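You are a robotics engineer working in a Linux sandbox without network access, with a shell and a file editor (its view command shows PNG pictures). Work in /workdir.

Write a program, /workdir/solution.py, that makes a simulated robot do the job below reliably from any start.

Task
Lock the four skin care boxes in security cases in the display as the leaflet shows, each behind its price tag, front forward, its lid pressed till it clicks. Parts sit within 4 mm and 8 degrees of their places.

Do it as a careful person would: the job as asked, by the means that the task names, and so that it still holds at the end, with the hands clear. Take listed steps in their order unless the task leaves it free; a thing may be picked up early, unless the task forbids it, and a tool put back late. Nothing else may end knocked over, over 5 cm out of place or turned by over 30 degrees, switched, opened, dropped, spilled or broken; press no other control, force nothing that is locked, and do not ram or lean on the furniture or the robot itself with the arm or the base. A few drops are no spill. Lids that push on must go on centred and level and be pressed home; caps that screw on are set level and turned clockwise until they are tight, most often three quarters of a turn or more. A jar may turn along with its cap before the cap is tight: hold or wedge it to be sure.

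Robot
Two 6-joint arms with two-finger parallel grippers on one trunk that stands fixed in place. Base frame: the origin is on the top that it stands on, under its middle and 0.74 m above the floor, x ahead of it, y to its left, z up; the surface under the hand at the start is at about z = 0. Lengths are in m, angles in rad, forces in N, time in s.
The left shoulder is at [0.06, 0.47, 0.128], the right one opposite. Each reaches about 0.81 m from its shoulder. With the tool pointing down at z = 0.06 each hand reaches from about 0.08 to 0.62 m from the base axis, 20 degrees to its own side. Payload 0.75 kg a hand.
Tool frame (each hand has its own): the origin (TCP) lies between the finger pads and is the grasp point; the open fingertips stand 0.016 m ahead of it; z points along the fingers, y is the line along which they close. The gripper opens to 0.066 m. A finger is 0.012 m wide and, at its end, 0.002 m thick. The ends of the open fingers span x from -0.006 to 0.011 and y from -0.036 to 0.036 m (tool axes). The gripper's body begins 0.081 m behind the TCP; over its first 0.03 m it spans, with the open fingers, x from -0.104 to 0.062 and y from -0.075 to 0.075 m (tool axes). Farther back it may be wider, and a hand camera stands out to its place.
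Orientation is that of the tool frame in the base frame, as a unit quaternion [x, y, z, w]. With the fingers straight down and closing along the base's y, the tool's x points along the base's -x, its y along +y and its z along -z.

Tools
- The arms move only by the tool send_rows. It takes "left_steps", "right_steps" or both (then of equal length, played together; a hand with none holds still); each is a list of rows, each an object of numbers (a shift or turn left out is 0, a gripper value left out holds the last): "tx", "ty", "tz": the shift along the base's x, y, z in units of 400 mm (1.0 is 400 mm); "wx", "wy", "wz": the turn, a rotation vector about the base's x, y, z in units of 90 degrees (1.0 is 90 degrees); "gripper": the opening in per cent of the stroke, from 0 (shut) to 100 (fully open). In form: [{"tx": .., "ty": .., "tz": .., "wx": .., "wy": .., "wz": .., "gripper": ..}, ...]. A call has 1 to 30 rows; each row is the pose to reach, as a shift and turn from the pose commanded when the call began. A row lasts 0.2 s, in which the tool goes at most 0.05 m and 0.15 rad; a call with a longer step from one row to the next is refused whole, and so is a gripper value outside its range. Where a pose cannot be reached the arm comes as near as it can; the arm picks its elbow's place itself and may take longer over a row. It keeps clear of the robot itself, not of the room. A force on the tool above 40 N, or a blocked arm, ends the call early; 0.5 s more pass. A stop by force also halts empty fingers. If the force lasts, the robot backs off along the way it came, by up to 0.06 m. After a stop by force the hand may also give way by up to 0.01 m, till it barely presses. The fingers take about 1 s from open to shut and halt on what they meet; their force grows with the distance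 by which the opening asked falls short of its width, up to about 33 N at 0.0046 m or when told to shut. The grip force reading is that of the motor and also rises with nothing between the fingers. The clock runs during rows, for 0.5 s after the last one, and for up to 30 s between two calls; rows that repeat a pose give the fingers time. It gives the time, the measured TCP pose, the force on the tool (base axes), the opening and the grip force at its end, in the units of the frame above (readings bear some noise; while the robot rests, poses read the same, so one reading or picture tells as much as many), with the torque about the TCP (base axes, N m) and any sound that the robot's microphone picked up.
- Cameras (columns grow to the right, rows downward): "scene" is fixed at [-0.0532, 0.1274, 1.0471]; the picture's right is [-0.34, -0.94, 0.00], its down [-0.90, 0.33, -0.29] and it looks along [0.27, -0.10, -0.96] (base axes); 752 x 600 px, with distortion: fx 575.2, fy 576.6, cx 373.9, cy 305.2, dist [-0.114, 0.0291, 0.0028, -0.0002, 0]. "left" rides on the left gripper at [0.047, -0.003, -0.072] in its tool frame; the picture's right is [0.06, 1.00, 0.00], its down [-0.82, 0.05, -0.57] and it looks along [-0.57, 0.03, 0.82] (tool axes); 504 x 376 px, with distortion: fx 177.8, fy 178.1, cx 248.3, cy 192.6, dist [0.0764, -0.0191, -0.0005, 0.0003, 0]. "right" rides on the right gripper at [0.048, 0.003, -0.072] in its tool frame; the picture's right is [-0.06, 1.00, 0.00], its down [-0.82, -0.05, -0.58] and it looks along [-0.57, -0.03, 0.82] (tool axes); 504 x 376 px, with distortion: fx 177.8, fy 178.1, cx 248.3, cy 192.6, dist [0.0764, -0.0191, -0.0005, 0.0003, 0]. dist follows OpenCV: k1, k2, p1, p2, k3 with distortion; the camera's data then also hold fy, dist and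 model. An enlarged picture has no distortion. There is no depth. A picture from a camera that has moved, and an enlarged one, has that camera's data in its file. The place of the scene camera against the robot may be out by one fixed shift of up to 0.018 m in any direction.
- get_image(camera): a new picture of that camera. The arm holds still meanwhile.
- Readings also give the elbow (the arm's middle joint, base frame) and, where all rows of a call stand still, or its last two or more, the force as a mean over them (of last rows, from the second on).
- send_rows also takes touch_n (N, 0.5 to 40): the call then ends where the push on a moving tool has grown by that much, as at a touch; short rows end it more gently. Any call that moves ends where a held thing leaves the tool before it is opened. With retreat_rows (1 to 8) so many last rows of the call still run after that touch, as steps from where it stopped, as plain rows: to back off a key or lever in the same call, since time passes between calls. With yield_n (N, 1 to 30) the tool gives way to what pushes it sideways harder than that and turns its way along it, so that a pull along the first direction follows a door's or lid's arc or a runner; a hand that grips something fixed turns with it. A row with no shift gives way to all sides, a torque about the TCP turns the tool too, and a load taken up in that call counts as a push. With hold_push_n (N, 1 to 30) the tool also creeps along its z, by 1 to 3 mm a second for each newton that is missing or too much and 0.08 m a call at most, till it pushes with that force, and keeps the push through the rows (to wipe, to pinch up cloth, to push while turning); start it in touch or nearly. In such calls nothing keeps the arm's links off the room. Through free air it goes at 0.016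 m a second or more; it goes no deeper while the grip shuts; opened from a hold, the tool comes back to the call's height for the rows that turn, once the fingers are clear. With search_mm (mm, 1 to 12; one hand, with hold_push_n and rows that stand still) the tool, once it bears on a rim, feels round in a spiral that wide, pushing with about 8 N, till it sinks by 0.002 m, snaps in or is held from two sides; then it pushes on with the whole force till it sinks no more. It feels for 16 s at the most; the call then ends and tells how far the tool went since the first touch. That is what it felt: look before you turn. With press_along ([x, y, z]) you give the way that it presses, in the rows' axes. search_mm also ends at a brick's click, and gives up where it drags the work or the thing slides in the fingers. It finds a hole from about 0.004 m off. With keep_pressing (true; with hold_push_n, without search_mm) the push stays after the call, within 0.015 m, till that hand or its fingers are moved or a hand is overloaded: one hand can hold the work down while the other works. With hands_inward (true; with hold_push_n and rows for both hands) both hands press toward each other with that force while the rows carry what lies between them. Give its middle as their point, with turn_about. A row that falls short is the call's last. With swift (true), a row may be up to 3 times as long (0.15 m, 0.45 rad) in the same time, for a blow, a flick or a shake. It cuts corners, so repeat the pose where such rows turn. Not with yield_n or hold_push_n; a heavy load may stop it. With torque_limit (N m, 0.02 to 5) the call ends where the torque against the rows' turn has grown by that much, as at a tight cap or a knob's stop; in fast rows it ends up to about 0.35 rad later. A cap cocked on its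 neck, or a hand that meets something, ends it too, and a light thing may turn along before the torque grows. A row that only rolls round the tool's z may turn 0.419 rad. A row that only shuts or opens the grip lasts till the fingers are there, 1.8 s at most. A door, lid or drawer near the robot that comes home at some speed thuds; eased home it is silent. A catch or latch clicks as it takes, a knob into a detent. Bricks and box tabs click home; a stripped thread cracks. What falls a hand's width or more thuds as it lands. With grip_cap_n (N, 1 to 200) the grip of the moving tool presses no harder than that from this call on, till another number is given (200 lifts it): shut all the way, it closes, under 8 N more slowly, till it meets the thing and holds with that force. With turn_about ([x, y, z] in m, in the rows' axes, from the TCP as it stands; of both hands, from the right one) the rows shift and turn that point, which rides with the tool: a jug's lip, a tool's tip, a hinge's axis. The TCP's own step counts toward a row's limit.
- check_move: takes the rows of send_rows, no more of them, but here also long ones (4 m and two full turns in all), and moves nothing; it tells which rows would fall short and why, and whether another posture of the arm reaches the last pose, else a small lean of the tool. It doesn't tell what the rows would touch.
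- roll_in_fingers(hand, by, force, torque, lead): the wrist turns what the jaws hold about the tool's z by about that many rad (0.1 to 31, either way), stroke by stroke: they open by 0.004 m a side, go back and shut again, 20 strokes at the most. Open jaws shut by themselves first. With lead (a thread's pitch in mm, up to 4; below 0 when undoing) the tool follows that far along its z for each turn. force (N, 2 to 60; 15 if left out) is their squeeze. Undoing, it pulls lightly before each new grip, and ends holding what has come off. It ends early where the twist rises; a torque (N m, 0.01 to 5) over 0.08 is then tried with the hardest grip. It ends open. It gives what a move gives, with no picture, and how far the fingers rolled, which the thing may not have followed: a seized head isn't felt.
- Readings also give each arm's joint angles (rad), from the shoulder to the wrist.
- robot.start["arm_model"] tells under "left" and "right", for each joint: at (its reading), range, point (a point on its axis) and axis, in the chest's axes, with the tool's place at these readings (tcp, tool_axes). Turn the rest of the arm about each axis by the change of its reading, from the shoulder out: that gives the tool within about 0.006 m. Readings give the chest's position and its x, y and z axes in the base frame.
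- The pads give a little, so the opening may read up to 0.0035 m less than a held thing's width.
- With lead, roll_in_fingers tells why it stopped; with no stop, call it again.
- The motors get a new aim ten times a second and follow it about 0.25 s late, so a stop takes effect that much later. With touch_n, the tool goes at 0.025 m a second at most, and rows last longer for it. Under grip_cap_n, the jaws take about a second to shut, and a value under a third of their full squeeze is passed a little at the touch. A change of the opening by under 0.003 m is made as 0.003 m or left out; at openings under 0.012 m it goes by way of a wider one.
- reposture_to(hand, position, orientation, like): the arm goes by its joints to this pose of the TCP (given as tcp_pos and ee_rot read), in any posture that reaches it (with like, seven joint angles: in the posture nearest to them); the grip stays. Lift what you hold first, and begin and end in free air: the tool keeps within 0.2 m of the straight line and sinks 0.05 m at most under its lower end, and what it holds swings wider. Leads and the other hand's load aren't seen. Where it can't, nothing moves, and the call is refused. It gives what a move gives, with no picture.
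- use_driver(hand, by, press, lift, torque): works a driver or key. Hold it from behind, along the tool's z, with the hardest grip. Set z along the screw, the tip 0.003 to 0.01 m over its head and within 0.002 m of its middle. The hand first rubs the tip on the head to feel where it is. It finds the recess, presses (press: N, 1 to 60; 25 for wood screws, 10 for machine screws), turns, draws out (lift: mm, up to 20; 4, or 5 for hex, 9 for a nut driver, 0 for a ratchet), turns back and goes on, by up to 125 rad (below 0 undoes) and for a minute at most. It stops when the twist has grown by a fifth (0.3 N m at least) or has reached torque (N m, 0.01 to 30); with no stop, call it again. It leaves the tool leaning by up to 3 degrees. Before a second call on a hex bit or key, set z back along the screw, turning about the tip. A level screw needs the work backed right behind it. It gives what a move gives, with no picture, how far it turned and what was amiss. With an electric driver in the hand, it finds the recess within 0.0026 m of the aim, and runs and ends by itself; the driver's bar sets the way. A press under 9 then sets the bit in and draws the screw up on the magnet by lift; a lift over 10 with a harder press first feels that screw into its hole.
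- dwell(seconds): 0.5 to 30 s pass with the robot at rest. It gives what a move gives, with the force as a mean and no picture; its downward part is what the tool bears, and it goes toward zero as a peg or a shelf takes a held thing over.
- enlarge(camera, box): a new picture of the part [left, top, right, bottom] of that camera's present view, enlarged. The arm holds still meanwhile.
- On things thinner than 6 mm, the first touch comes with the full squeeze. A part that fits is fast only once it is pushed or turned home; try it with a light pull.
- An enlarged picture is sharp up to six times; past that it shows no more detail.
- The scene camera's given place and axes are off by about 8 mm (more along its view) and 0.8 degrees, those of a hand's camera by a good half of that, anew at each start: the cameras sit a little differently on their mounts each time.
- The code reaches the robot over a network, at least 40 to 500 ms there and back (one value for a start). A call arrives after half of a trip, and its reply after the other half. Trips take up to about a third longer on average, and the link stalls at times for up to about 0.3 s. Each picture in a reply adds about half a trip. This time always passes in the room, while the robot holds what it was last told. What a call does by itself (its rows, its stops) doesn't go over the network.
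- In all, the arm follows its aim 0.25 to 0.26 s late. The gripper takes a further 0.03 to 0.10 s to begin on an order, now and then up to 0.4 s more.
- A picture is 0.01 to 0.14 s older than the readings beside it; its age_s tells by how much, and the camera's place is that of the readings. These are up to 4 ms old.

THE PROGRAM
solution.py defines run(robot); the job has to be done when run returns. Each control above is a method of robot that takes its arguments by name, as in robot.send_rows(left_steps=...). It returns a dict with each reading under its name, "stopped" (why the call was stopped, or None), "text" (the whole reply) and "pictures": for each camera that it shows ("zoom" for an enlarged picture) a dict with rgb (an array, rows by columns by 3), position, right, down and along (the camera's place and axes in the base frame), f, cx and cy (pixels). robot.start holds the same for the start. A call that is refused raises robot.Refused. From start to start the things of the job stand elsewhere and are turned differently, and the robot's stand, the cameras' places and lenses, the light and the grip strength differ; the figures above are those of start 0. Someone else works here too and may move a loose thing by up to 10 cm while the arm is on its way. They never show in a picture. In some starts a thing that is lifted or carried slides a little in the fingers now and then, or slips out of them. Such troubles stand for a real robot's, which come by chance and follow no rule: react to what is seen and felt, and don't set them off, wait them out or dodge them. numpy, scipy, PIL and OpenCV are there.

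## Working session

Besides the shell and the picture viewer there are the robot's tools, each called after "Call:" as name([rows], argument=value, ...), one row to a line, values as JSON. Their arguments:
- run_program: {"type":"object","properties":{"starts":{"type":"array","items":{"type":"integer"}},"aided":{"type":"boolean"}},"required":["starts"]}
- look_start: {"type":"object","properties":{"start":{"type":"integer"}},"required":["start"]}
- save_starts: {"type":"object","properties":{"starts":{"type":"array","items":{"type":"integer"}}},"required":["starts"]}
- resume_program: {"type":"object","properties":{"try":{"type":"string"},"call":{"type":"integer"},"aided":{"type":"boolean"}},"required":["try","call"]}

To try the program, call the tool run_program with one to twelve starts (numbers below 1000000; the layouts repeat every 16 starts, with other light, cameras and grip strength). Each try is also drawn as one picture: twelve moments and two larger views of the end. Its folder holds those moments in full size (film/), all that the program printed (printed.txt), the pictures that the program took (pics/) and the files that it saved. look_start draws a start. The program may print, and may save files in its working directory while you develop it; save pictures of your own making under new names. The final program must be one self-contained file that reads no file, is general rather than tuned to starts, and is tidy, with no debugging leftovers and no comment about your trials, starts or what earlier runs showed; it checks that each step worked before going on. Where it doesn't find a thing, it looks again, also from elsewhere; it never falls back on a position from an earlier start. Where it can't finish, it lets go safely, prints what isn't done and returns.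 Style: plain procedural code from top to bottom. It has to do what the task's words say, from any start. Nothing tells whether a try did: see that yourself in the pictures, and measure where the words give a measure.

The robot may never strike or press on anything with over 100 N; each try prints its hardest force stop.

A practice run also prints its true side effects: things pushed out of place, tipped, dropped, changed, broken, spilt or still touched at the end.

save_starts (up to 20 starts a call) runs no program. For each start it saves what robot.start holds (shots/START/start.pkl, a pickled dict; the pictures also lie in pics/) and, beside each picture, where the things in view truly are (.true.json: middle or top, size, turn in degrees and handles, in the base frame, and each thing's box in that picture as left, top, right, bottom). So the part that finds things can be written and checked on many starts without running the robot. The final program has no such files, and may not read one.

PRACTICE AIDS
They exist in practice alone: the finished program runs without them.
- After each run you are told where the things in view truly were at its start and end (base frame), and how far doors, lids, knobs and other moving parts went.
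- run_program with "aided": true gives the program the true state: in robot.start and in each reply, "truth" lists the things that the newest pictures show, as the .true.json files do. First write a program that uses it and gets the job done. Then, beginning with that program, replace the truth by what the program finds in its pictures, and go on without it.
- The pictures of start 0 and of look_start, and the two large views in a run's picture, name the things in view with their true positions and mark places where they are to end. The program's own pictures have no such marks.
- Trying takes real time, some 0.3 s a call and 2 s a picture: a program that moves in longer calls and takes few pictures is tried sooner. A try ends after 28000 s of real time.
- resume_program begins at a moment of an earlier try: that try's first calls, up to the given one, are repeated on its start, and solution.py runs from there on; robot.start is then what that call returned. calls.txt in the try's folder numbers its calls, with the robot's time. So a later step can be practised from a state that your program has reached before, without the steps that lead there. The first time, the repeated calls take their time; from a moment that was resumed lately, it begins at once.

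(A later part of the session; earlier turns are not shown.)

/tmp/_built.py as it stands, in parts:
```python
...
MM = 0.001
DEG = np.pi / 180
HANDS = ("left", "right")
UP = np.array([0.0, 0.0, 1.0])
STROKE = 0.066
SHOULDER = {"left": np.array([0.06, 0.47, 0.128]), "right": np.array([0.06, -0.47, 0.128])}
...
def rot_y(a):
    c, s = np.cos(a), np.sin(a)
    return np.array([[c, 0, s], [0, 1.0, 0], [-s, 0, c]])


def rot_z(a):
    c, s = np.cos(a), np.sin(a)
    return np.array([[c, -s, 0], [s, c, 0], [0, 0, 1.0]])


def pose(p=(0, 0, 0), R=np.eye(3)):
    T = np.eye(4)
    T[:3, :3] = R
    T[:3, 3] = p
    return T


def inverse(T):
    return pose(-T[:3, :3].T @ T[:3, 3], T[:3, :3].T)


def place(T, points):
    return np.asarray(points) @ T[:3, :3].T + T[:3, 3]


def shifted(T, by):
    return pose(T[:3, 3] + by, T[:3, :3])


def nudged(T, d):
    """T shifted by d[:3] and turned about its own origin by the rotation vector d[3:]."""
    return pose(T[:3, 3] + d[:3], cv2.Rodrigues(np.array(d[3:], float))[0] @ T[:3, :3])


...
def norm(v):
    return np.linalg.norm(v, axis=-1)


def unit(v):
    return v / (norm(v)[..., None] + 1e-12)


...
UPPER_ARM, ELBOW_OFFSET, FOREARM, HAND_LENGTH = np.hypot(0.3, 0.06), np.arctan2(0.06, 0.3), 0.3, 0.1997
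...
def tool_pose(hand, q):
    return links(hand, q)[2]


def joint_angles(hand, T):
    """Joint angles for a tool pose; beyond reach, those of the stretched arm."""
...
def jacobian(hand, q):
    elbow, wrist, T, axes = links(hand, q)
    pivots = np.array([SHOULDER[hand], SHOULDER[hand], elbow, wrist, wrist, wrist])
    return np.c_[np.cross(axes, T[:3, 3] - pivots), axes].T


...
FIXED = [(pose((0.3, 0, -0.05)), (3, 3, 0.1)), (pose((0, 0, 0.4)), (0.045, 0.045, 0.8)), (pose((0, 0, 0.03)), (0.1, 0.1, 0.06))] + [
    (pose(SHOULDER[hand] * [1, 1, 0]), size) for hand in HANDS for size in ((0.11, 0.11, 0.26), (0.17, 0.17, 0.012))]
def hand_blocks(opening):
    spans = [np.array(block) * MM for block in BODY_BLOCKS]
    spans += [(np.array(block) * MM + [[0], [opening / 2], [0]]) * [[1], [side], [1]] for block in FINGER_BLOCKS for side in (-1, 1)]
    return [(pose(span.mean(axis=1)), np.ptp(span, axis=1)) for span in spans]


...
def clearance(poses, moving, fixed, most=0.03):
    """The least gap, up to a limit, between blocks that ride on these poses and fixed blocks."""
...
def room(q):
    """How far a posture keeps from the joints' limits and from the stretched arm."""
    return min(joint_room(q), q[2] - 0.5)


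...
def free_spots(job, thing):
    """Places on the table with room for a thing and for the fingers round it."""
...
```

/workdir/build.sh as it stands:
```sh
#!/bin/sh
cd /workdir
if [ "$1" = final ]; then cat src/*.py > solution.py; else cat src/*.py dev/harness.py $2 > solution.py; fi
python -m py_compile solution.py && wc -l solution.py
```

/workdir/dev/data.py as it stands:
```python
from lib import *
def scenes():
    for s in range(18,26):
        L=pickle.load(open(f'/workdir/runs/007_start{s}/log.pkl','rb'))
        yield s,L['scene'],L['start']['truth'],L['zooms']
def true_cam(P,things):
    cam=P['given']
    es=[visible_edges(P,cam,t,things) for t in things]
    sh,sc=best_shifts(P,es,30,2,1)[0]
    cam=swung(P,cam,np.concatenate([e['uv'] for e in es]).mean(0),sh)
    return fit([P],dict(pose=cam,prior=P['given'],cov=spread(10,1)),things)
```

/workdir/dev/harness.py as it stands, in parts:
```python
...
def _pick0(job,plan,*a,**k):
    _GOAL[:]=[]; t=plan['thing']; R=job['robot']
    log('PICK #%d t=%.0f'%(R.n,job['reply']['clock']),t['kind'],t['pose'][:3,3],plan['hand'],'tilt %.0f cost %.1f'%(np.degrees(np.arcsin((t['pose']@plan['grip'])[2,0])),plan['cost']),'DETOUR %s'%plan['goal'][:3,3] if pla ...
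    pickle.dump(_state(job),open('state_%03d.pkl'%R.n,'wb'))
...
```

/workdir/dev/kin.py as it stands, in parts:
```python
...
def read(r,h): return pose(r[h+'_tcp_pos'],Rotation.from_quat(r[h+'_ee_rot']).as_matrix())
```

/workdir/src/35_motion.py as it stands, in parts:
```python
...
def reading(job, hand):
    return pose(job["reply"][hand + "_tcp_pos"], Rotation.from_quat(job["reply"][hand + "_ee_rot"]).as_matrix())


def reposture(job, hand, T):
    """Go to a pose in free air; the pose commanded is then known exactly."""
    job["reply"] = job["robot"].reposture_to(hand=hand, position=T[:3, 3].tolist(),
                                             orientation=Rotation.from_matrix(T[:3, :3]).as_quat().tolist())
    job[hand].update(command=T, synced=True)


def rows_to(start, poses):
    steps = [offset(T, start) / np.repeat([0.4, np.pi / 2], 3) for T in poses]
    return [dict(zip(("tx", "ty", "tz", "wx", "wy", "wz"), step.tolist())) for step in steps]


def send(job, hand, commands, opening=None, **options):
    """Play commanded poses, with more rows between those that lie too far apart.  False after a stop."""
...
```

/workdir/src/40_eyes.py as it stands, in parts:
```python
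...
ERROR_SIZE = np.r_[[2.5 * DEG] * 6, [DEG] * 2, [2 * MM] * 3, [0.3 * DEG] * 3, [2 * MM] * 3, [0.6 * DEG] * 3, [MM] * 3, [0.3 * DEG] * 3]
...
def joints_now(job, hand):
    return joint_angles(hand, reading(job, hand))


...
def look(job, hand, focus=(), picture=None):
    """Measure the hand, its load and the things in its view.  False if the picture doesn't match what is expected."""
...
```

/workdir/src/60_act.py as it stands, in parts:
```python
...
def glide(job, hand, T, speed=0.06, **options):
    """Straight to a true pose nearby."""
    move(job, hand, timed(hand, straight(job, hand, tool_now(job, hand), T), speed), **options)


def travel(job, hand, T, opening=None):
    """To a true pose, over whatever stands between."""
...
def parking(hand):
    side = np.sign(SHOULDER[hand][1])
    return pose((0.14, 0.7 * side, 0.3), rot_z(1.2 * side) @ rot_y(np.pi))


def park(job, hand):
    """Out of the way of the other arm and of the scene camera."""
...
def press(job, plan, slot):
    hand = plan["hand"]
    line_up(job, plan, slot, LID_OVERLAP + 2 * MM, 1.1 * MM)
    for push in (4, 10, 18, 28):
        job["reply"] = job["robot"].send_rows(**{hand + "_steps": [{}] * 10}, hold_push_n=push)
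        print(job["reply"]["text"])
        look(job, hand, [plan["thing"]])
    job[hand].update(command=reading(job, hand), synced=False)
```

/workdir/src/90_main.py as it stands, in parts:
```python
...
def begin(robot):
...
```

View /tmp/a.png

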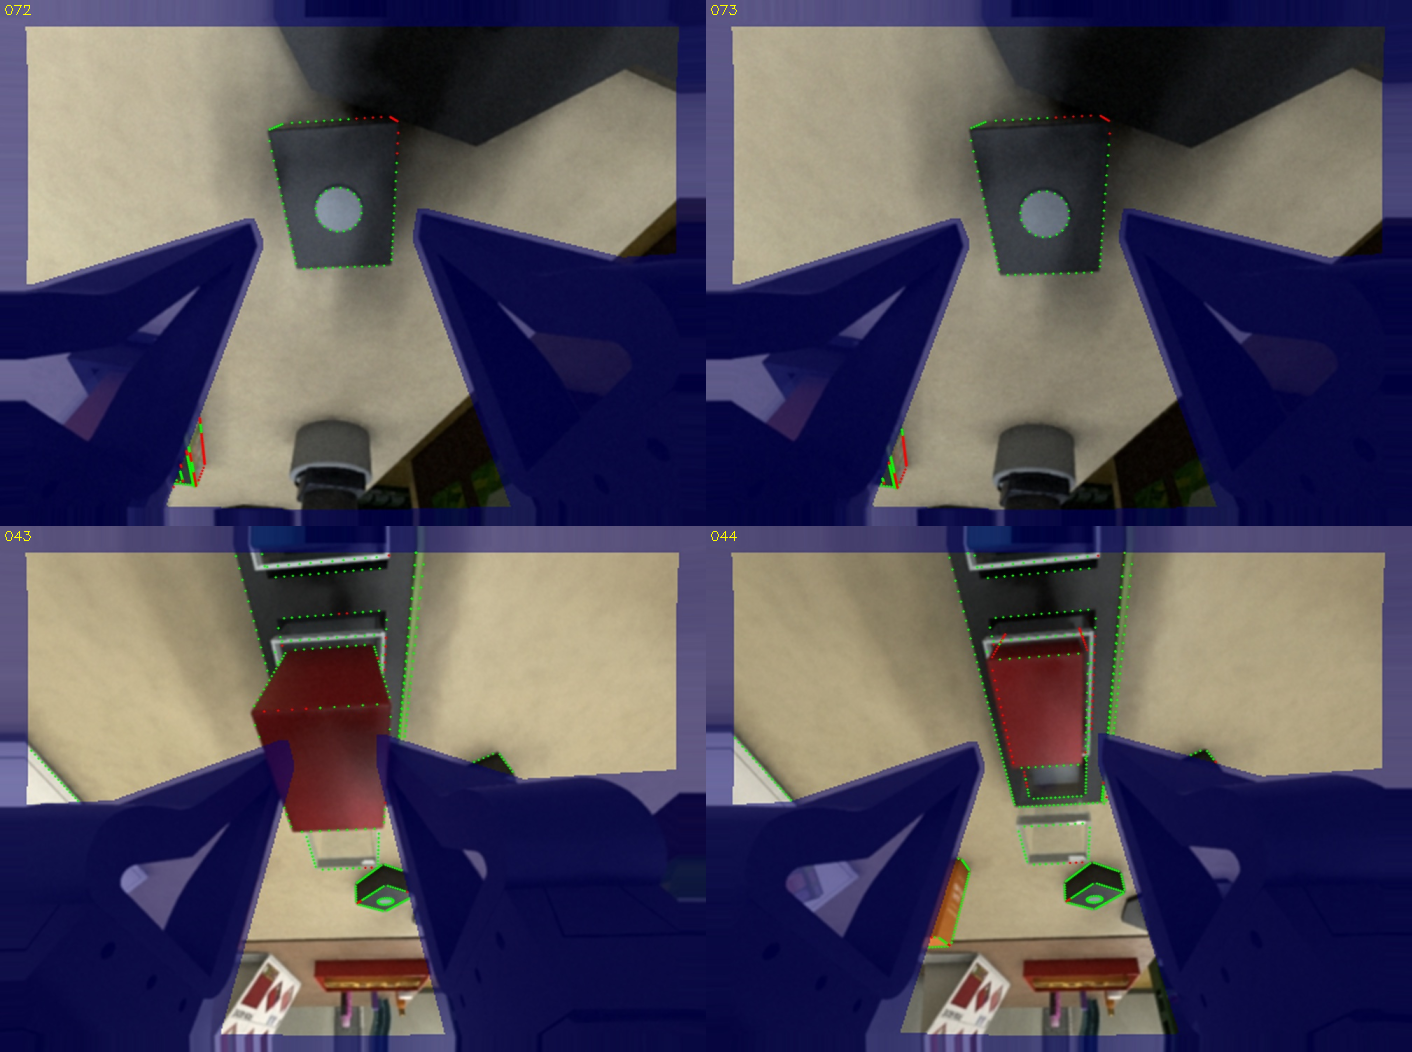

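```bash
cd /workdir && python - <<'E'
import pickle
m=pickle.load(open('runs/008_start17/moves.pkl','rb'))
for n,name,kw,r in m:
    if n in (188,190): print(n,[l for l in r['text'].split('\n') if not l.startswith('left') and not l.startswith('chest')]); print([round(x['tz']*400,1) for x in kw['right_steps']])
ks=set()
for n,name,kw,r in m: ks|=set(r)
print(sorted(ks))
E
grep -n "188\|190" runs/008_start17/calls.txt | cut -c1-300 | head; ls dev; cat dev/lib.py
```

```text
188 ['clock: 268.6', 'right_tcp_pos: [0.0832, -0.3261, 0.0664]', 'right_ee_rot: [0.822, -0.569, 0.014, 0.003]', 'right_force: [-1.1, -0.4, 3.9]', 'right_moment: [-0.18, -0.02, -0.04]', 'right_width: 0.0659', 'right_grip_force: 0.0', 'right_joint angles: [1.442, -0.574, 0.0, 2.653, -0.024, 1.08, -0.478]', 'right_elbow: [0.045, -0.5819, 0.4121]', "right hand out of reach, approached as far as the arm can: row 2 (row 2: the arm would meet the robot's body; short by 0.017 m and 0.0 rad)", "right joints allow a turn about the tool's z of: [1.222, 0.0]"]
[-11.4, -26.3, -41.2, -46.4, -46.4]
190 ['clock: 270.6', 'right_tcp_pos: [0.0834, -0.3259, 0.0667]', 'right_ee_rot: [0.819, -0.573, 0.014, 0.003]', 'right_force: [-0.1, 0.3, 3.1]', 'right_moment: [-0.21, 0.05, -0.01]', 'right_width: 0.0659', 'right_grip_force: 0.1', 'right_joint angles: [1.44, -0.572, 0.0, 2.651, -0.024, 1.08, -0.468]', 'right_elbow: [0.045, -0.5819, 0.4121]', "right joints allow a turn about the tool's z of: [1.222, 0.0]"]
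[31.2, 21.9, 12.7, 3.4, 0.2, 0.2]
['chest axes', 'chest position', 'clock', 'heard', "left joints allow a turn about the tool's z of", 'left_ee_rot', 'left_elbow', 'left_force', 'left_grip_force', 'left_joint angles', 'left_mean force', 'left_moment', 'left_tcp_pos', 'left_width', 'right hand out of reach, approached as far as the arm can', "right joints allow a turn about the tool's z of", 'right_ee_rot', 'right_elbow', 'right_force', 'right_grip_force', 'right_joint angles', 'right_mean force', 'right_moment', 'right_tcp_pos', 'right_width', 'stopped', 'text']
135:135 188.3 s send_rows
137:137 190.7 s send_rows
138:138 190.8 s get_image
188:188 268.6 s send_rows
190:190 270.6 s send_rows
__pycache__
cat.py
data.py
f1.py
f2.py
f3.py
f4.py
fake.py
g1.py
g2.py
h1.py
h2.py
h3.py
harness.py
kin.py
lib.py
mont.py
p1.py
p2.py
rig.py
s1.py
s10.py
s2.py
s3.py
s4.py
s5.py
s6.py
s7.py
s8.py
s9.py
tr.py
import glob, pickle, json, sys, time
_src=''.join(open(f).read() for f in sorted(glob.glob('/workdir/src/*.py')))
open('/tmp/_built.py','w').write(_src)
exec(compile(_src,'/tmp/_built.py','exec'))
np.set_printoptions(precision=3,suppress=True,linewidth=170)
def kind_of(n):
    n=n.replace('security ','').replace('lock ','').replace(' box','')
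    return n if n in SIZE else None
def true_things(truth,sd=(0.3,0.3,0.05),rd=(0.02,0.02,0.3)):
    out=[]
    for t in truth:
        k=kind_of(t['name'])
        if k: out.append(dict(kind=k,pose=pose(t['centre'],rot_z(t['yaw']*DEG)),cov=spread(np.array(sd),np.array(rd))))
    return out
def draw(picture,camera,things,scale=1,gain=1.3,others=()):
    im=np.clip(picture['rgb']*gain,0,255).astype(np.uint8)[:,:,::-1].copy()
    im[picture['free']==0]=im[picture['free']==0]//2+np.array([60,0,0],np.uint8)
    im=cv2.resize(im,None,fx=scale,fy=scale,interpolation=cv2.INTER_CUBIC)
    for t in things:
        e=visible_edges(picture,camera,t,list(things)+list(others))
        if len(e['uv'])==0: continue
        d,tr=edge_points(picture,e,2)
        for u,dd,w in zip(e['uv'],d,tr):
            c=(0,255,0) if w>0.3 and abs(dd)<1.2 else (0,0,255)
            cv2.circle(im,tuple(np.rint(((u+0.5)*scale-0.5)*16).astype(int)),16,c,-1,cv2.LINE_AA,4)
    return im
def back(picture,camera,uv,z):
    d=camera[:3,:3]@np.r_[(np.array(uv)-picture['centre'])/picture['f'],1]
    return camera[:3,3]+d*(z-camera[2,3])/d[2]
def fmt(d): return '['+' '.join('%5.1f'%v for v in d[:3]/MM)+' |'+' '.join('%5.2f'%v for v in d[3:]/DEG)+']'
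def grid(ims,cols,path):
    h=max(i.shape[0] for i in ims); w=max(i.shape[1] for i in ims)
    c=np.zeros(((len(ims)+cols-1)//cols*h,cols*w,3),np.uint8)
    for k,i in enumerate(ims): c[k//cols*h:k//cols*h+i.shape[0],k%cols*w:k%cols*w+i.shape[1]]=i
    cv2.imwrite(path,c)
```

```bash
cd /workdir && cat > dev/k1.py <<'E'
exec(open('/workdir/dev/lib.py').read())
rows={h:[] for h in HANDS}
for run in ('008_start17','008_start18'):
    m=pickle.load(open('/workdir/runs/%s/moves.pkl'%run,'rb'))
    cmd={}
    for n,name,kw,r in m:
        if name=='reposture_to': cmd[kw['hand']]=pose(kw['position'],Rotation.from_quat(kw['orientation']).as_matrix()); continue
        for h in HANDS:
            if h+'_steps' in kw and cmd.get(h) is not None:
                s=kw[h+'_steps'][-1]
                d=np.array([s.get(k,0) for k in("tx","ty","tz","wx","wy","wz")])*np.repeat([0.4,np.pi/2],3)
                cmd[h]=nudged(cmd[h],d)
                q=joint_angles(h,reading(dict(reply=r),h))
                tau=jacobian(h,q).T@np.r_[r[h+'_force'],r[h+'_moment']]
                if 'hold_push_n' in kw: print('push',kw['hold_push_n'],q,tau,r[h+'_force'],r[h+'_moment'])
                if 'hold_push_n' in kw or any('out of reach' in k for k in r): cmd[h]=None; continue
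                rows[h].append(np.r_[joint_angles(h,cmd[h])-q,tau,q])
for h in HANDS:
    A=np.array(rows[h]); print(h,len(A))
    for j in range(6):
        X=np.c_[A[:,j],np.ones(len(A))]
        if j in(1,2): X=np.c_[X,np.sin(A[:,13]+ELBOW_OFFSET),np.sin(A[:,13]+A[:,14])]
        c,*_=np.linalg.lstsq(X,-A[:,6+j],rcond=None)
        print(j,c,'res %.3f'%np.std(X@c+A[:,6+j]),'tau range',np.percentile(A[:,6+j],[5,95]),'dq',np.percentile(A[:,j],[5,95])*1000)
E
python dev/k1.py
```

```text
push 4 [-1.213  0.369  1.56  -0.011  1.201  0.359] [-0.058 -1.257 -0.732  0.03  -0.146  0.013] [-0.3, 0.5, 2.3] [-0.22, -0.14, -0.01]
left 84
0 [21.762 -0.008] res 0.233 tau range [-0.382  0.458] dq [-3.067  3.649]
1 [29.682  4.565  1.091 -4.306] res 0.925 tau range [-2.094  1.229] dq [-52.171   1.978]
2 [78.901  1.394  0.416 -0.742] res 0.853 tau range [-2.391  1.058] dq [-16.162   6.927]
3 [-1.577  0.009] res 0.089 tau range [-0.15   0.131] dq [-4.327  4.085]
4 [-11.643   0.252] res 0.683 tau range [-1.982  0.34 ] dq [-8.678  4.985]
5 [1.312 0.001] res 0.021 tau range [-0.039  0.034] dq [-6.153  4.903]
right 83
0 [27.632  0.003] res 0.268 tau range [-0.427  0.553] dq [-4.535  4.093]
1 [21.611  9.067  0.681 -9.174] res 0.984 tau range [-1.498  1.676] dq [-51.372   1.637]
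2 [111.624  -0.267  -0.129   1.373] res 1.016 tau range [-2.471  2.128] dq [-17.136   3.927]
3 [-1.28  -0.016] res 0.100 tau range [-0.123  0.154] dq [-4.123  5.27 ]
4 [-43.449   0.119] res 0.850 tau range [-1.955  1.378] dq [-8.486  6.17 ]
5 [-0.737 -0.001] res 0.024 tau range [-0.046  0.032] dq [-4.775  5.242]
```

```bash
cd /workdir && cat > dev/x_body.py <<'E'

def run(robot):
    job = dict(robot=robot, reply=robot.start, things=[])
    for hand in HANDS:
        job[hand] = dict(errors=np.zeros(len(ERROR_SIZE)))
        reposture(job, hand, parking(hand))
    rng=np.random.default_rng(int(abs(robot.start['left_tcp_pos'][0])*1e4))
    out=[]; t0=time.time()
    for hand in HANDS:
        side=np.sign(SHOULDER[hand][1])
        home=pose((0.25,0.3*side,0.25),rot_z(-0.7*side)@rot_y(np.pi))
        reposture(job,hand,home); q0=joint_angles(hand,home)
        n=0
        while n<130:
            post=n%2
            c=np.array([0,0,0]) if post else SHOULDER[hand]*[1,1,0]
            a=rng.uniform(-0.3,1.7)*side if post else rng.uniform(-1.75,0.3)*side
            p=c+(rng.uniform(0.06,0.18) if post else rng.uniform(0.1,0.22))*np.array([np.cos(a),np.sin(a),0])+UP*rng.uniform(0.015,0.12)
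            T=pose(p,rot_z(rng.uniform(-np.pi,np.pi))@rot_y(np.pi+rng.choice([0,0,9,-9,18,-18,27,-27,36,-36])*DEG))
            q=joint_angles(hand,T)
            gap=clearance([T],hand_blocks(STROKE),FIXED[1:],0.08)
            if room(q)<0.06 or gap<-0.01 or gap>0.06: continue
            high=shifted(T,UP*(0.27-p[2])); 
            away=shifted(high,unit((p-c)*[1,1,0])*0.06); q1=joint_angles(hand,away)
            if room(q1)<0.02: continue
            n+=1
            poses=[tool_pose(hand,q0+(q1-q0)*s) for s in (0.25,0.5,0.75,1)]+[shifted(away,UP*(p[2]-0.27)),T]
            try: r=robot.check_move(**{hand+'_steps':rows_to(home,poses)})
            except robot.Refused as e: r=dict(text='REFUSED '+str(e))
            out.append((hand,post,T,gap,r['text'],[k for k in r]))
        reposture(job, hand, parking(hand))
    pickle.dump(out,open('body.pkl','wb')); print(time.time()-t0,out[0][4:],out[1][4:])
E
./build.sh dev dev/x_body.py
```

```text
1444 solution.py
```

Call:
run_program(starts=[17,18])

```text
start 17: the program ran to its end; ended at 38 s after 266 calls; force stops 0; side effects: none; picture: runs/009_start17/film.png
truly, at the start (base frame, m): tall security case middle [0.339, 0.383, 0.043], turned 133.0 degrees; serum box middle [0.115, -0.245, 0.049], turned -80.0 degrees; wide security case middle [0.407, 0.199, 0.025], turned -114.0 degrees; night cream box middle [0.299, -0.35, 0.031], turned -92.0 degrees; wide security case middle [0.328, -0.074, 0.025], turned -75.0 degrees; day cream box middle [0.33, 0.059, 0.031], turned -172.0 degrees; tall security case middle [0.223, -0.211, 0.043], turned -120.0 degrees; sun fluid box middle [0.395, 0.309, 0.049], turned -42.0 degrees; tall lock lid middle [0.302, 0.136, 0.017], turned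 -81.0 degrees; wide lock lid middle [0.117, 0.225, 0.017], turned -99.0 degrees; wide lock lid middle [0.077, -0.326, 0.017], turned -71.0 degrees; tall lock lid middle [0.279, -0.44, 0.017], turned 43.0 degrees; security case leaflet middle [0.537, -0.127, 0.133], turned -71.0 degrees; shelf divider middle [0.285, -0.85, 0.037], turned -90.0 degrees
truly, at the end (base frame, m): tall security case middle [0.339, 0.383, 0.043], turned 133.0 degrees; serum box middle [0.115, -0.245, 0.049], turned -80.0 degrees; wide security case middle [0.407, 0.199, 0.025], turned -114.0 degrees; night cream box middle [0.299, -0.35, 0.031], turned -92.0 degrees; wide security case middle [0.328, -0.074, 0.025], turned -75.0 degrees; day cream box middle [0.33, 0.059, 0.031], turned -172.0 degrees; tall security case middle [0.223, -0.211, 0.043], turned -120.0 degrees; sun fluid box middle [0.395, 0.309, 0.049], turned -42.0 degrees; tall lock lid middle [0.302, 0.136, 0.017], turned -81.0 degrees; wide lock lid middle [0.117, 0.225, 0.017], turned -99.0 degrees; wide lock lid middle [0.077, -0.326, 0.017], turned -71.0 degrees; tall lock lid middle [0.279, -0.44, 0.017], turned 43.0 degrees; shelf divider middle [0.285, -0.85, 0.037], turned -90.0 degrees; shelf divider middle [0.285, -0.892, 0.037], turned -90.0 degrees; shelf divider middle [0.285, -0.934, 0.037], turned -90.0 degrees; shelf ticket middle [0.21, -1.022, 0.03], turned -90.0 degrees
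61.66233229637146 ('every row is in reach', ['stopped', 'text', 'every row is in reach', 'pictures']) ('every row is in reach', ['stopped', 'text', 'every row is in reach', 'pictures'])

start 18: the program ran to its end; ended at 43 s after 266 calls; force stops 0; side effects: none; picture: runs/009_start18/film.png
truly, at the start (base frame, m): tall security case middle [0.372, 0.374, 0.043], turned -52.0 degrees; serum box middle [0.262, -0.201, 0.049], turned 58.0 degrees; wide security case middle [0.394, 0.216, 0.025], turned 42.0 degrees; night cream box middle [0.383, -0.353, 0.031], turned -91.0 degrees; wide security case middle [0.372, -0.015, 0.025], turned -104.0 degrees; day cream box middle [0.379, 0.098, 0.031], turned -82.0 degrees; tall security case middle [0.343, -0.216, 0.043], turned -109.0 degrees; sun fluid box middle [0.419, 0.301, 0.049], turned -85.0 degrees; tall lock lid middle [0.142, 0.16, 0.017], turned 119.0 degrees; wide lock lid middle [0.224, 0.351, 0.017], turned -125.0 degrees; wide lock lid middle [0.297, -0.328, 0.017], turned -121.0 degrees; tall lock lid middle [0.297, -0.433, 0.017], turned -86.0 degrees; security case leaflet middle [0.621, 0.089, 0.133], turned -100.0 degrees
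truly, at the end (base frame, m): tall security case middle [0.372, 0.374, 0.043], turned -52.0 degrees; serum box middle [0.262, -0.201, 0.049], turned 58.0 degrees; wide security case middle [0.394, 0.216, 0.025], turned 42.0 degrees; night cream box middle [0.383, -0.353, 0.031], turned -91.0 degrees; wide security case middle [0.372, -0.015, 0.025], turned -104.0 degrees; day cream box middle [0.379, 0.098, 0.031], turned -82.0 degrees; tall security case middle [0.343, -0.216, 0.043], turned -109.0 degrees; sun fluid box middle [0.419, 0.301, 0.049], turned -85.0 degrees; tall lock lid middle [0.142, 0.16, 0.017], turned 119.0 degrees; wide lock lid middle [0.224, 0.351, 0.017], turned -125.0 degrees; wide lock lid middle [0.297, -0.328, 0.017], turned -121.0 degrees; tall lock lid middle [0.297, -0.433, 0.017], turned -86.0 degrees; shelf divider middle [0.335, -0.85, 0.037], turned -90.0 degrees; shelf divider middle [0.335, -0.892, 0.037], turned -90.0 degrees; shelf divider middle [0.335, -0.934, 0.037], turned -90.0 degrees; shelf ticket middle [0.26, -1.022, 0.03], turned -90.0 degrees
63.48279285430908 ('left hand would fall short: row 4, 5, 6 (row 4: joint 6 at its end (1 is at the shoulder); short by 0.004 m and 0.349 rad; another posture of the arm reaches the last pose)', ['stopped', 'text', 'left hand would fall short', 'pictures']) ('every row is in reach', ['stopped', 'text', 'every row is in reach', 'pictures'])
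```

```bash
cd /workdir && cat > dev/k2.py <<'E'
exec(open('/workdir/dev/lib.py').read())
import re, collections
D=pickle.load(open('runs/009_start17/body.pkl','rb'))+pickle.load(open('runs/009_start18/body.pkl','rb'))
c=collections.Counter(re.sub(r'[\d.]+','#',d[4])[:130] for d in D)
for k,v in c.most_common(12): print(v,k)
for post in (0,1):
    print('post' if post else 'foot')
    X=[(d[3],'body' in d[4]) for d in D if d[1]==post and ('body' in d[4] or 'every' in d[4])]
    for lo in range(-10,60,10):
        s=[b for g,b in X if lo<=g/MM<lo+10]; print(lo,len(s),sum(s))
for hand,post,T,gap,text,_ in D:
    if 'body' in text and gap>0.008:
        c=np.zeros(3) if post else SHOULDER[hand]*[1,1,0]
        print(hand[0],post,'gap %.0f'%(gap/MM),'z %.0f'%(T[2,3]/MM),'axis in tool',place(inverse(T),c+UP*0.15)/MM,'tilt %.0f'%np.degrees(np.arcsin(T[2,0])),re.findall(r'row [\d, ]+\(|short by [\d.]+',text))
E
python dev/k2.py | cut -c1-170 | head -90
```

```text
411 every row is in reach
44 right hand would fall short: row # (row #: the arm would meet the robot's body; short by # m and # rad; no clear posture reaches t
41 left hand would fall short: row # (row #: the arm would meet the robot's body; short by # m and # rad; no clear posture reaches th
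12 left hand would fall short: row #, #, # (row #: joint # at its end (# is at the shoulder); short by # m and # rad; another posture
10 right hand would fall short: row #, #, # (row #: joint # at its end (# is at the shoulder); short by # m and # rad; another postur
1 left hand would fall short: row # (row #: the arm would meet the robot's body; short by # m and # rad; another posture of the arm 
1 right hand would fall short: row #, #, # (row #: joint # at its end (# is at the shoulder); short by # m and # rad; no clear postu
foot
-10 54 36
0 41 24
10 40 17
20 45 6
30 34 1
40 25 1
50 16 0
post
-10 38 1
0 47 0
10 34 0
20 46 0
30 23 0
40 32 0
50 22 0
l 0 gap 25 z 100 axis in tool [120.499 -20.635 -31.364] tilt 9 ['row 6 (', 'short by 0.004']
l 0 gap 12 z 24 axis in tool [  15.12   145.982 -125.603] tilt 9 ['row 6 (', 'short by 0.028']
l 0 gap 8 z 97 axis in tool [102.335  39.816 -37.084] tilt 9 ['row 6 (', 'short by 0.03']
l 0 gap 10 z 27 axis in tool [  76.26   138.47  -122.708] tilt -0 ['row 6 (', 'short by 0.011']
l 0 gap 10 z 18 axis in tool [  35.142  141.907 -132.178] tilt -0 ['row 6 (', 'short by 0.025']
r 0 gap 16 z 61 axis in tool [119.296  77.327 -22.881] tilt 36 ['row 6 (', 'short by 0.024']
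r 0 gap 19 z 78 axis in tool [117.775  20.027 -37.729] tilt 18 ['row 6 (', 'short by 0.026']
r 0 gap 10 z 72 axis in tool [ -22.332 -145.244  -76.319] tilt -27 ['row 6 (', 'short by 0.017']
r 0 gap 22 z 49 axis in tool [  87.983 -144.372  -78.036] tilt 18 ['row 6 (', 'short by 0.014']
r 0 gap 27 z 97 axis in tool [ -86.432 -123.038   -2.848] tilt -36 ['row 6 (', 'short by 0.009']
r 0 gap 11 z 29 axis in tool [   9.808 -151.465 -130.029] tilt -18 ['row 6 (', 'short by 0.02']
r 0 gap 16 z 28 axis in tool [  93.888 -143.732  -89.105] tilt 27 ['row 6 (', 'short by 0.007']
r 0 gap 13 z 31 axis in tool [-135.311 -108.208  -65.065] tilt -27 ['row 6 (', 'short by 0.006']
r 0 gap 15 z 57 axis in tool [-118.028  -61.968  -44.361] tilt -27 ['row 6 (', 'short by 0.031']
r 0 gap 11 z 60 axis in tool [109.586 -42.502 -89.804] tilt -0 ['row 6 (', 'short by 0.019']
r 0 gap 9 z 76 axis in tool [-101.414   66.12   -31.461] tilt -27 ['row 6 (', 'short by 0.045']
l 0 gap 16 z 80 axis in tool [-108.669  -95.852  -53.731] tilt -9 ['row 6 (', 'short by 0.011']
l 0 gap 28 z 64 axis in tool [-114.604  116.148  -37.657] tilt -27 ['row 6 (', 'short by 0.008']
l 0 gap 13 z 52 axis in tool [124.475 121.497 -46.421] tilt 27 ['row 6 (', 'short by 0.005']
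l 0 gap 17 z 31 axis in tool [ 120.461  -48.76  -194.87 ] tilt -27 ['row 6 (', 'short by 0.008']
l 0 gap 16 z 39 axis in tool [ -68.909 -161.637 -110.761] tilt -0 ['row 6 (', 'short by 0.004']
l 0 gap 29 z 77 axis in tool [135.426  38.169 -13.333] tilt 27 ['row 6 (', 'short by 0.019']
r 0 gap 20 z 53 axis in tool [ -17.276 -154.63  -117.339] tilt 27 ['row 6 (', 'short by 0.013']
r 0 gap 42 z 72 axis in tool [132.773 -87.204 -38.886] tilt 18 ['row 6 (', 'short by 0.004']
r 0 gap 14 z 68 axis in tool [121.804 -83.933 -82.391] tilt -0 ['row 6 (', 'short by 0.007']
r 0 gap 13 z 97 axis in tool [ -70.974 -122.128  -23.639] tilt -27 ['row 6 (', 'short by 0.015']
r 0 gap 30 z 42 axis in tool [  -5.741 -172.043 -110.494] tilt 9 ['row 6 (', 'short by 0.004']
r 0 gap 10 z 90 axis in tool [112.604  43.729 -78.723] tilt -9 ['row 6 (', 'short by 0.004']
```

```bash
cd /workdir && cat > dev/k3.py <<'E'
exec(open('/workdir/dev/lib.py').read())
D=pickle.load(open('runs/009_start17/body.pkl','rb'))+pickle.load(open('runs/009_start18/body.pkl','rb'))
D=[d for d in D if d[1]==0 and ('body' in d[4] or 'every' in d[4])]
B=hand_blocks(STROKE); res=[]
for hx,hy,top,dx in itertools.product((0.07,0.08,0.09,0.1),(0.07,0.08,0.09,0.1),(0.1,0.13,0.17,0.22),(0,)):
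    g=np.array([clearance([d[2]],B,[(pose(SHOULDER[d[0]]*[1,1,0]+[dx,0,0]),(2*hx,2*hy,2*top))],0.02) for d in D]); bad=np.array(['body' in d[4] for d in D])
    res.append((int((bad&(g>0.002)).sum()),int((~bad&(g<=0.002)).sum()),hx,hy,top,dx))
for r in sorted(res,key=lambda r:3*r[0]+r[1])[:8]: print(r)
print(len(D),bad.sum())
E
python dev/k3.py; cat dev/p1.py dev/p2.py; cat dev/fake.py
```

```text
(10, 32, 0.09, 0.08, 0.1, 0)
(5, 48, 0.09, 0.09, 0.1, 0)
(14, 23, 0.09, 0.07, 0.1, 0)
(7, 45, 0.1, 0.08, 0.1, 0)
(11, 36, 0.1, 0.07, 0.1, 0)
(11, 37, 0.08, 0.09, 0.1, 0)
(16, 23, 0.08, 0.08, 0.1, 0)
(8, 48, 0.08, 0.07, 0.13, 0)
255 85
import sys; sys.path.insert(0,'/workdir/dev')
from fake import *
class R: start={}
DISP={0:(.215,.01),1:(.215,.01),10:(.215,.01)}
def layout(s):
    d=json.load(open(f'/workdir/shots/{s}/pics/000_scene.true.json'))['things']
    job=new_job(R); job['things']=true_things(d)
    try: f=pickle.load(open(f'/tmp/big{s}.pkl','rb'))
    except Exception:
        P=prepare(pickle.load(open(f'/workdir/shots/{s}/start.pkl','rb'))['pictures']['scene']); c,_=true_cam(P,job['things'])
        f=search(P,c,['leaflet','display'],[]); pickle.dump(f,open(f'/tmp/big{s}.pkl','wb'))
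    job['things']+=f
    for h in HANDS: job[h]['doubt']*=0.01
    return job
from data import true_cam
if __name__=='__main__':
  for s in range(16):
    job=layout(s); t0=time.time(); out=[]
    for stage in('case','box','lid'):
        for slot in ((1,0,2,3) if stage=='case' else (1,2,0,3)):
            kind=POCKETS[slot][2] if stage=='box' else POCKETS[slot][1]+' '+stage
            pl=[dict(p,thing=t) for t in job['things'] if t['kind']==kind and 'slot' not in t for p in direct_plans(job,t,slot)[:1]]
            c=[t for t in job['things'] if t['kind']==kind and 'slot' not in t]
            if not c: out.append('missing'); continue
            if not pl:
                t=c[0]; out.append('NONE(%d)'%len(pick_options(job,t))); t.update(pose=goal_pose(job,kind,slot),slot=slot); continue
            p=min(pl,key=lambda p:p['cost']); t=p['thing']; h=p['hand']
            r=route(job,h,shifted(t['pose']@p['grip'],UP*0.01),shifted(p['goal']@p['grip'],UP*(entry_depth(kind,slot)+0.02)),hand_blocks(p['width'])+[(inverse(p['grip']),SIZE[kind])],obstacles(job,[t]))
            out.append('%s%+03.0f/%.1f%s'%(h[0],np.degrees(np.arcsin(p['grip'][2,0])),p['cost'],'' if r else '!R')); t.update(pose=p['goal'],slot=slot)
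        out.append('|')
    print('%2d'%s,display_of(job)['pose'][:2,3].round(2),' '.join(out),'%.0fs'%(time.time()-t0))
import sys; sys.path.insert(0,'/workdir/dev')
from p1 import *
for s in range(16):
    job=layout(s); t0=time.time(); out=[]; busy='left'
    for stage in('case','box','lid'):
        for slot in ((1,0,2,3) if stage=='case' else (1,2,0,3)):
            kind=POCKETS[slot][2] if stage=='box' else POCKETS[slot][1]+' '+stage
            for k in range(3):
                c=[t for t in job['things'] if t['kind']==kind and 'slot' not in t]
                if not c: out.append('missing'); break
                try: p=plan_move(job,c,slot,busy)
                except Trouble: out.append('NONE'); c[0].update(pose=goal_pose(job,kind,slot),slot=slot); break
                t=p['thing']; busy=h=p['hand']; t['pose']=p['goal']
                out.append('%s%+03.0f/%.1f'%(h[0],np.degrees(np.arcsin(p['grip'][2,0])),p['cost'])+('>(%.2f,%.2f)'%tuple(p['goal'][:2,3]) if p.get('detour') else ''))
                if not p.get('detour'): t['slot']=slot; break
        out.append('|')
    print('%2d'%s,' '.join(out),'%.0fs'%(time.time()-t0))
from lib import *
class Replay:
    def __init__(s,L): s.L=L; s.start=L['start']; s.n=0
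    def get_image(s,camera): return dict(pictures=dict(scene=s.L['scene']))
    def enlarge(s,camera,box):
        P=prepare(s.L['scene']); c=(np.array(box[:2])+box[2:])/2; s.n+=1
        z=min(s.L['zooms'],key=lambda z:norm(project(P,P['given'],np.array(z['position'])+np.array(z['along'])+np.array(z['right'])*(376-z['cx'])/z['f']+np.array(z['down'])*(300-z['cy'])/z['f'])[0]-c))
        return dict(pictures=dict(zoom=z))
def new_job(robot):
    job=dict(robot=robot,reply=robot.start)
    for h in HANDS: job[h]=dict(errors=np.zeros(26),doubt=np.diag(ERROR_SIZE**2),looked_at=np.zeros(6),load=None)
    return job
```

```bash
cd /workdir && cat > dev/x_stiff.py <<'E'

def run(robot):
    job = begin(robot); out=[]; rng=np.random.default_rng(1)
    for hand in HANDS:
        side=np.sign(SHOULDER[hand][1]); arm=job[hand]
        spots,free=free_spots(job,dict(kind='wide lid'))
        for want,tilt in (((0.2,0.15*side,0),0),((0.3,0.3*side,0),20)):
            p=spots[np.argmin(norm(spots-want)-3*free)]
            T=pose(p+UP*0.1,rot_z(-0.9*side)@rot_y(np.pi-tilt*DEG))
            travel(job,hand,T,0.0); look(job,hand)
            glide(job,hand,shifted(T,-UP*0.075))
            q=joints_now(job,hand); c0=arm['command']
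            base=shifted(c0,-UP*0.025)
            for k in range(14):
                d=np.r_[rng.normal(0,0.003,2),-rng.uniform(0,0.012),rng.normal(0,0.02,3)]*(k>0)
                ok=send(job,hand,[nudged(base,d)]*4)
                r=job['reply']; q=joints_now(job,hand)
                if not ok: print('stop',r['stopped']); break
                out.append((hand,tilt,joint_angles(hand,arm['command']),q,np.r_[r[hand+'_mean force'],r[hand+'_moment']],r[hand+'_joint angles']))
            send(job,hand,[shifted(base,UP*0.1)])
        park(job,hand)
    pickle.dump(out,open('stiff.pkl','wb'))
E
./build.sh dev dev/x_stiff.py
```

```text
1434 solution.py
```

Call:
run_program(starts=[17,18])

```text
start 17: the program crashed; ended at 9 s after 10 calls; force stops 0; side effects: none; picture: runs/010_start17/film.png
truly, at the start (base frame, m): tall security case middle [0.339, 0.383, 0.043], turned 133.0 degrees; serum box middle [0.115, -0.245, 0.049], turned -80.0 degrees; wide security case middle [0.407, 0.199, 0.025], turned -114.0 degrees; night cream box middle [0.299, -0.35, 0.031], turned -92.0 degrees; wide security case middle [0.328, -0.074, 0.025], turned -75.0 degrees; day cream box middle [0.33, 0.059, 0.031], turned -172.0 degrees; tall security case middle [0.223, -0.211, 0.043], turned -120.0 degrees; sun fluid box middle [0.395, 0.309, 0.049], turned -42.0 degrees; tall lock lid middle [0.302, 0.136, 0.017], turned -81.0 degrees; wide lock lid middle [0.117, 0.225, 0.017], turned -99.0 degrees; wide lock lid middle [0.077, -0.326, 0.017], turned -71.0 degrees; tall lock lid middle [0.279, -0.44, 0.017], turned 43.0 degrees; security case leaflet middle [0.537, -0.127, 0.133], turned -71.0 degrees; shelf divider middle [0.285, -0.85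, 0.037], turned -90.0 degrees
truly, at the end (base frame, m): tall security case middle [0.339, 0.383, 0.043], turned 133.0 degrees; serum box middle [0.115, -0.245, 0.049], turned -80.0 degrees; wide security case middle [0.407, 0.199, 0.025], turned -114.0 degrees; night cream box middle [0.299, -0.35, 0.031], turned -92.0 degrees; wide security case middle [0.328, -0.074, 0.025], turned -75.0 degrees; day cream box middle [0.33, 0.059, 0.031], turned -172.0 degrees; tall security case middle [0.223, -0.211, 0.043], turned -120.0 degrees; sun fluid box middle [0.395, 0.309, 0.049], turned -42.0 degrees; tall lock lid middle [0.302, 0.136, 0.017], turned -81.0 degrees; wide lock lid middle [0.117, 0.225, 0.017], turned -99.0 degrees; wide lock lid middle [0.077, -0.326, 0.017], turned -71.0 degrees; tall lock lid middle [0.279, -0.44, 0.017], turned 43.0 degrees; shelf divider middle [0.285, -0.85, 0.037], turned -90.0 degrees; shelf divider middle [0.285, -0.892, 0.037], turned -90.0 degrees; shelf divider middle [0.285, -0.934, 0.037], turned -90.0 degrees; shelf ticket middle [0.21, -1.022, 0.03], turned -90.0 degrees
Traceback (most recent call last):
  File "solution.py", line 1415, in run
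    job = begin(robot); out=[]; rng=np.random.default_rng(1)
  File "solution.py", line 1321, in begin
    look(job, hand, picture=mask_fingers(job, hand, picture))
    ~~~~^^^^^^^^^^^^^^^^^^^^^^^^^^^^^^^^^^^^^^^^^^^^^^^^^^^^^
  File "solution.py", line 1376, in g
    if after: after(c,r,*a,**k)
              ~~~~~^^^^^^^^^^^^
  File "solution.py", line 1385, in _look1
    s='  L%03d #%d t=%.0f %s %s %.1fs arm%s'%(_N[0],R.n,job['reply']['clock'],hand[0],'ok' if ok else 'FAIL',time.process_time()-c[3],fmt(offset(tool_now(job,hand),c[0])))
      ~~~~~~~~~~~~~~~~~~~~~~~~~~~~~~~~~~~~~~^~~~~~~~~~~~~~~~~~~~~~~~~~~~~~~~~~~~~~~~~~~~~~~~~~~~~~~~~~~~~~~~~~~~~~~~~~~~~~~~~~~~~~~~~~~~~~~~~~~~~~~~~~~~~~~~~~~~~~~~~~~~~~~
TypeError: %d format: a real number is required, not function

start 18: the program crashed; ended at 10 s after 9 calls; force stops 0; side effects: none; picture: runs/010_start18/film.png
truly, at the start (base frame, m): tall security case middle [0.372, 0.374, 0.043], turned -52.0 degrees; serum box middle [0.262, -0.201, 0.049], turned 58.0 degrees; wide security case middle [0.394, 0.216, 0.025], turned 42.0 degrees; night cream box middle [0.383, -0.353, 0.031], turned -91.0 degrees; wide security case middle [0.372, -0.015, 0.025], turned -104.0 degrees; day cream box middle [0.379, 0.098, 0.031], turned -82.0 degrees; tall security case middle [0.343, -0.216, 0.043], turned -109.0 degrees; sun fluid box middle [0.419, 0.301, 0.049], turned -85.0 degrees; tall lock lid middle [0.142, 0.16, 0.017], turned 119.0 degrees; wide lock lid middle [0.224, 0.351, 0.017], turned -125.0 degrees; wide lock lid middle [0.297, -0.328, 0.017], turned -121.0 degrees; tall lock lid middle [0.297, -0.433, 0.017], turned -86.0 degrees; security case leaflet middle [0.621, 0.089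, 0.133], turned -100.0 degrees
truly, at the end (base frame, m): tall security case middle [0.372, 0.374, 0.043], turned -52.0 degrees; serum box middle [0.262, -0.201, 0.049], turned 58.0 degrees; wide security case middle [0.394, 0.216, 0.025], turned 42.0 degrees; night cream box middle [0.383, -0.353, 0.031], turned -91.0 degrees; wide security case middle [0.372, -0.015, 0.025], turned -104.0 degrees; day cream box middle [0.379, 0.098, 0.031], turned -82.0 degrees; tall security case middle [0.343, -0.216, 0.043], turned -109.0 degrees; sun fluid box middle [0.419, 0.301, 0.049], turned -85.0 degrees; tall lock lid middle [0.142, 0.16, 0.017], turned 119.0 degrees; wide lock lid middle [0.224, 0.351, 0.017], turned -125.0 degrees; wide lock lid middle [0.297, -0.328, 0.017], turned -121.0 degrees; tall lock lid middle [0.297, -0.433, 0.017], turned -86.0 degrees; shelf divider middle [0.335, -0.85, 0.037], turned -90.0 degrees; shelf divider middle [0.335, -0.892, 0.037], turned -90.0 degrees; shelf divider middle [0.335, -0.934, 0.037], turned -90.0 degrees; shelf ticket middle [0.26, -1.022, 0.03], turned -90.0 degrees
Traceback (most recent call last):
  File "solution.py", line 1415, in run
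    job = begin(robot); out=[]; rng=np.random.default_rng(1)
  File "solution.py", line 1321, in begin
    look(job, hand, picture=mask_fingers(job, hand, picture))
    ~~~~^^^^^^^^^^^^^^^^^^^^^^^^^^^^^^^^^^^^^^^^^^^^^^^^^^^^^
  File "solution.py", line 1376, in g
    if after: after(c,r,*a,**k)
              ~~~~~^^^^^^^^^^^^
  File "solution.py", line 1385, in _look1
    s='  L%03d #%d t=%.0f %s %s %.1fs arm%s'%(_N[0],R.n,job['reply']['clock'],hand[0],'ok' if ok else 'FAIL',time.process_time()-c[3],fmt(offset(tool_now(job,hand),c[0])))
      ~~~~~~~~~~~~~~~~~~~~~~~~~~~~~~~~~~~~~~^~~~~~~~~~~~~~~~~~~~~~~~~~~~~~~~~~~~~~~~~~~~~~~~~~~~~~~~~~~~~~~~~~~~~~~~~~~~~~~~~~~~~~~~~~~~~~~~~~~~~~~~~~~~~~~~~~~~~~~~~~~~~~~
TypeError: %d format: a real number is required, not function
```

```bash
cd /workdir && sed -i 's#cat src/\*.py dev/harness.py $2#cat src/*.py $2 dev/harness.py#' build.sh && ./build.sh dev dev/x_stiff.py
```

```text
1434 solution.py
```

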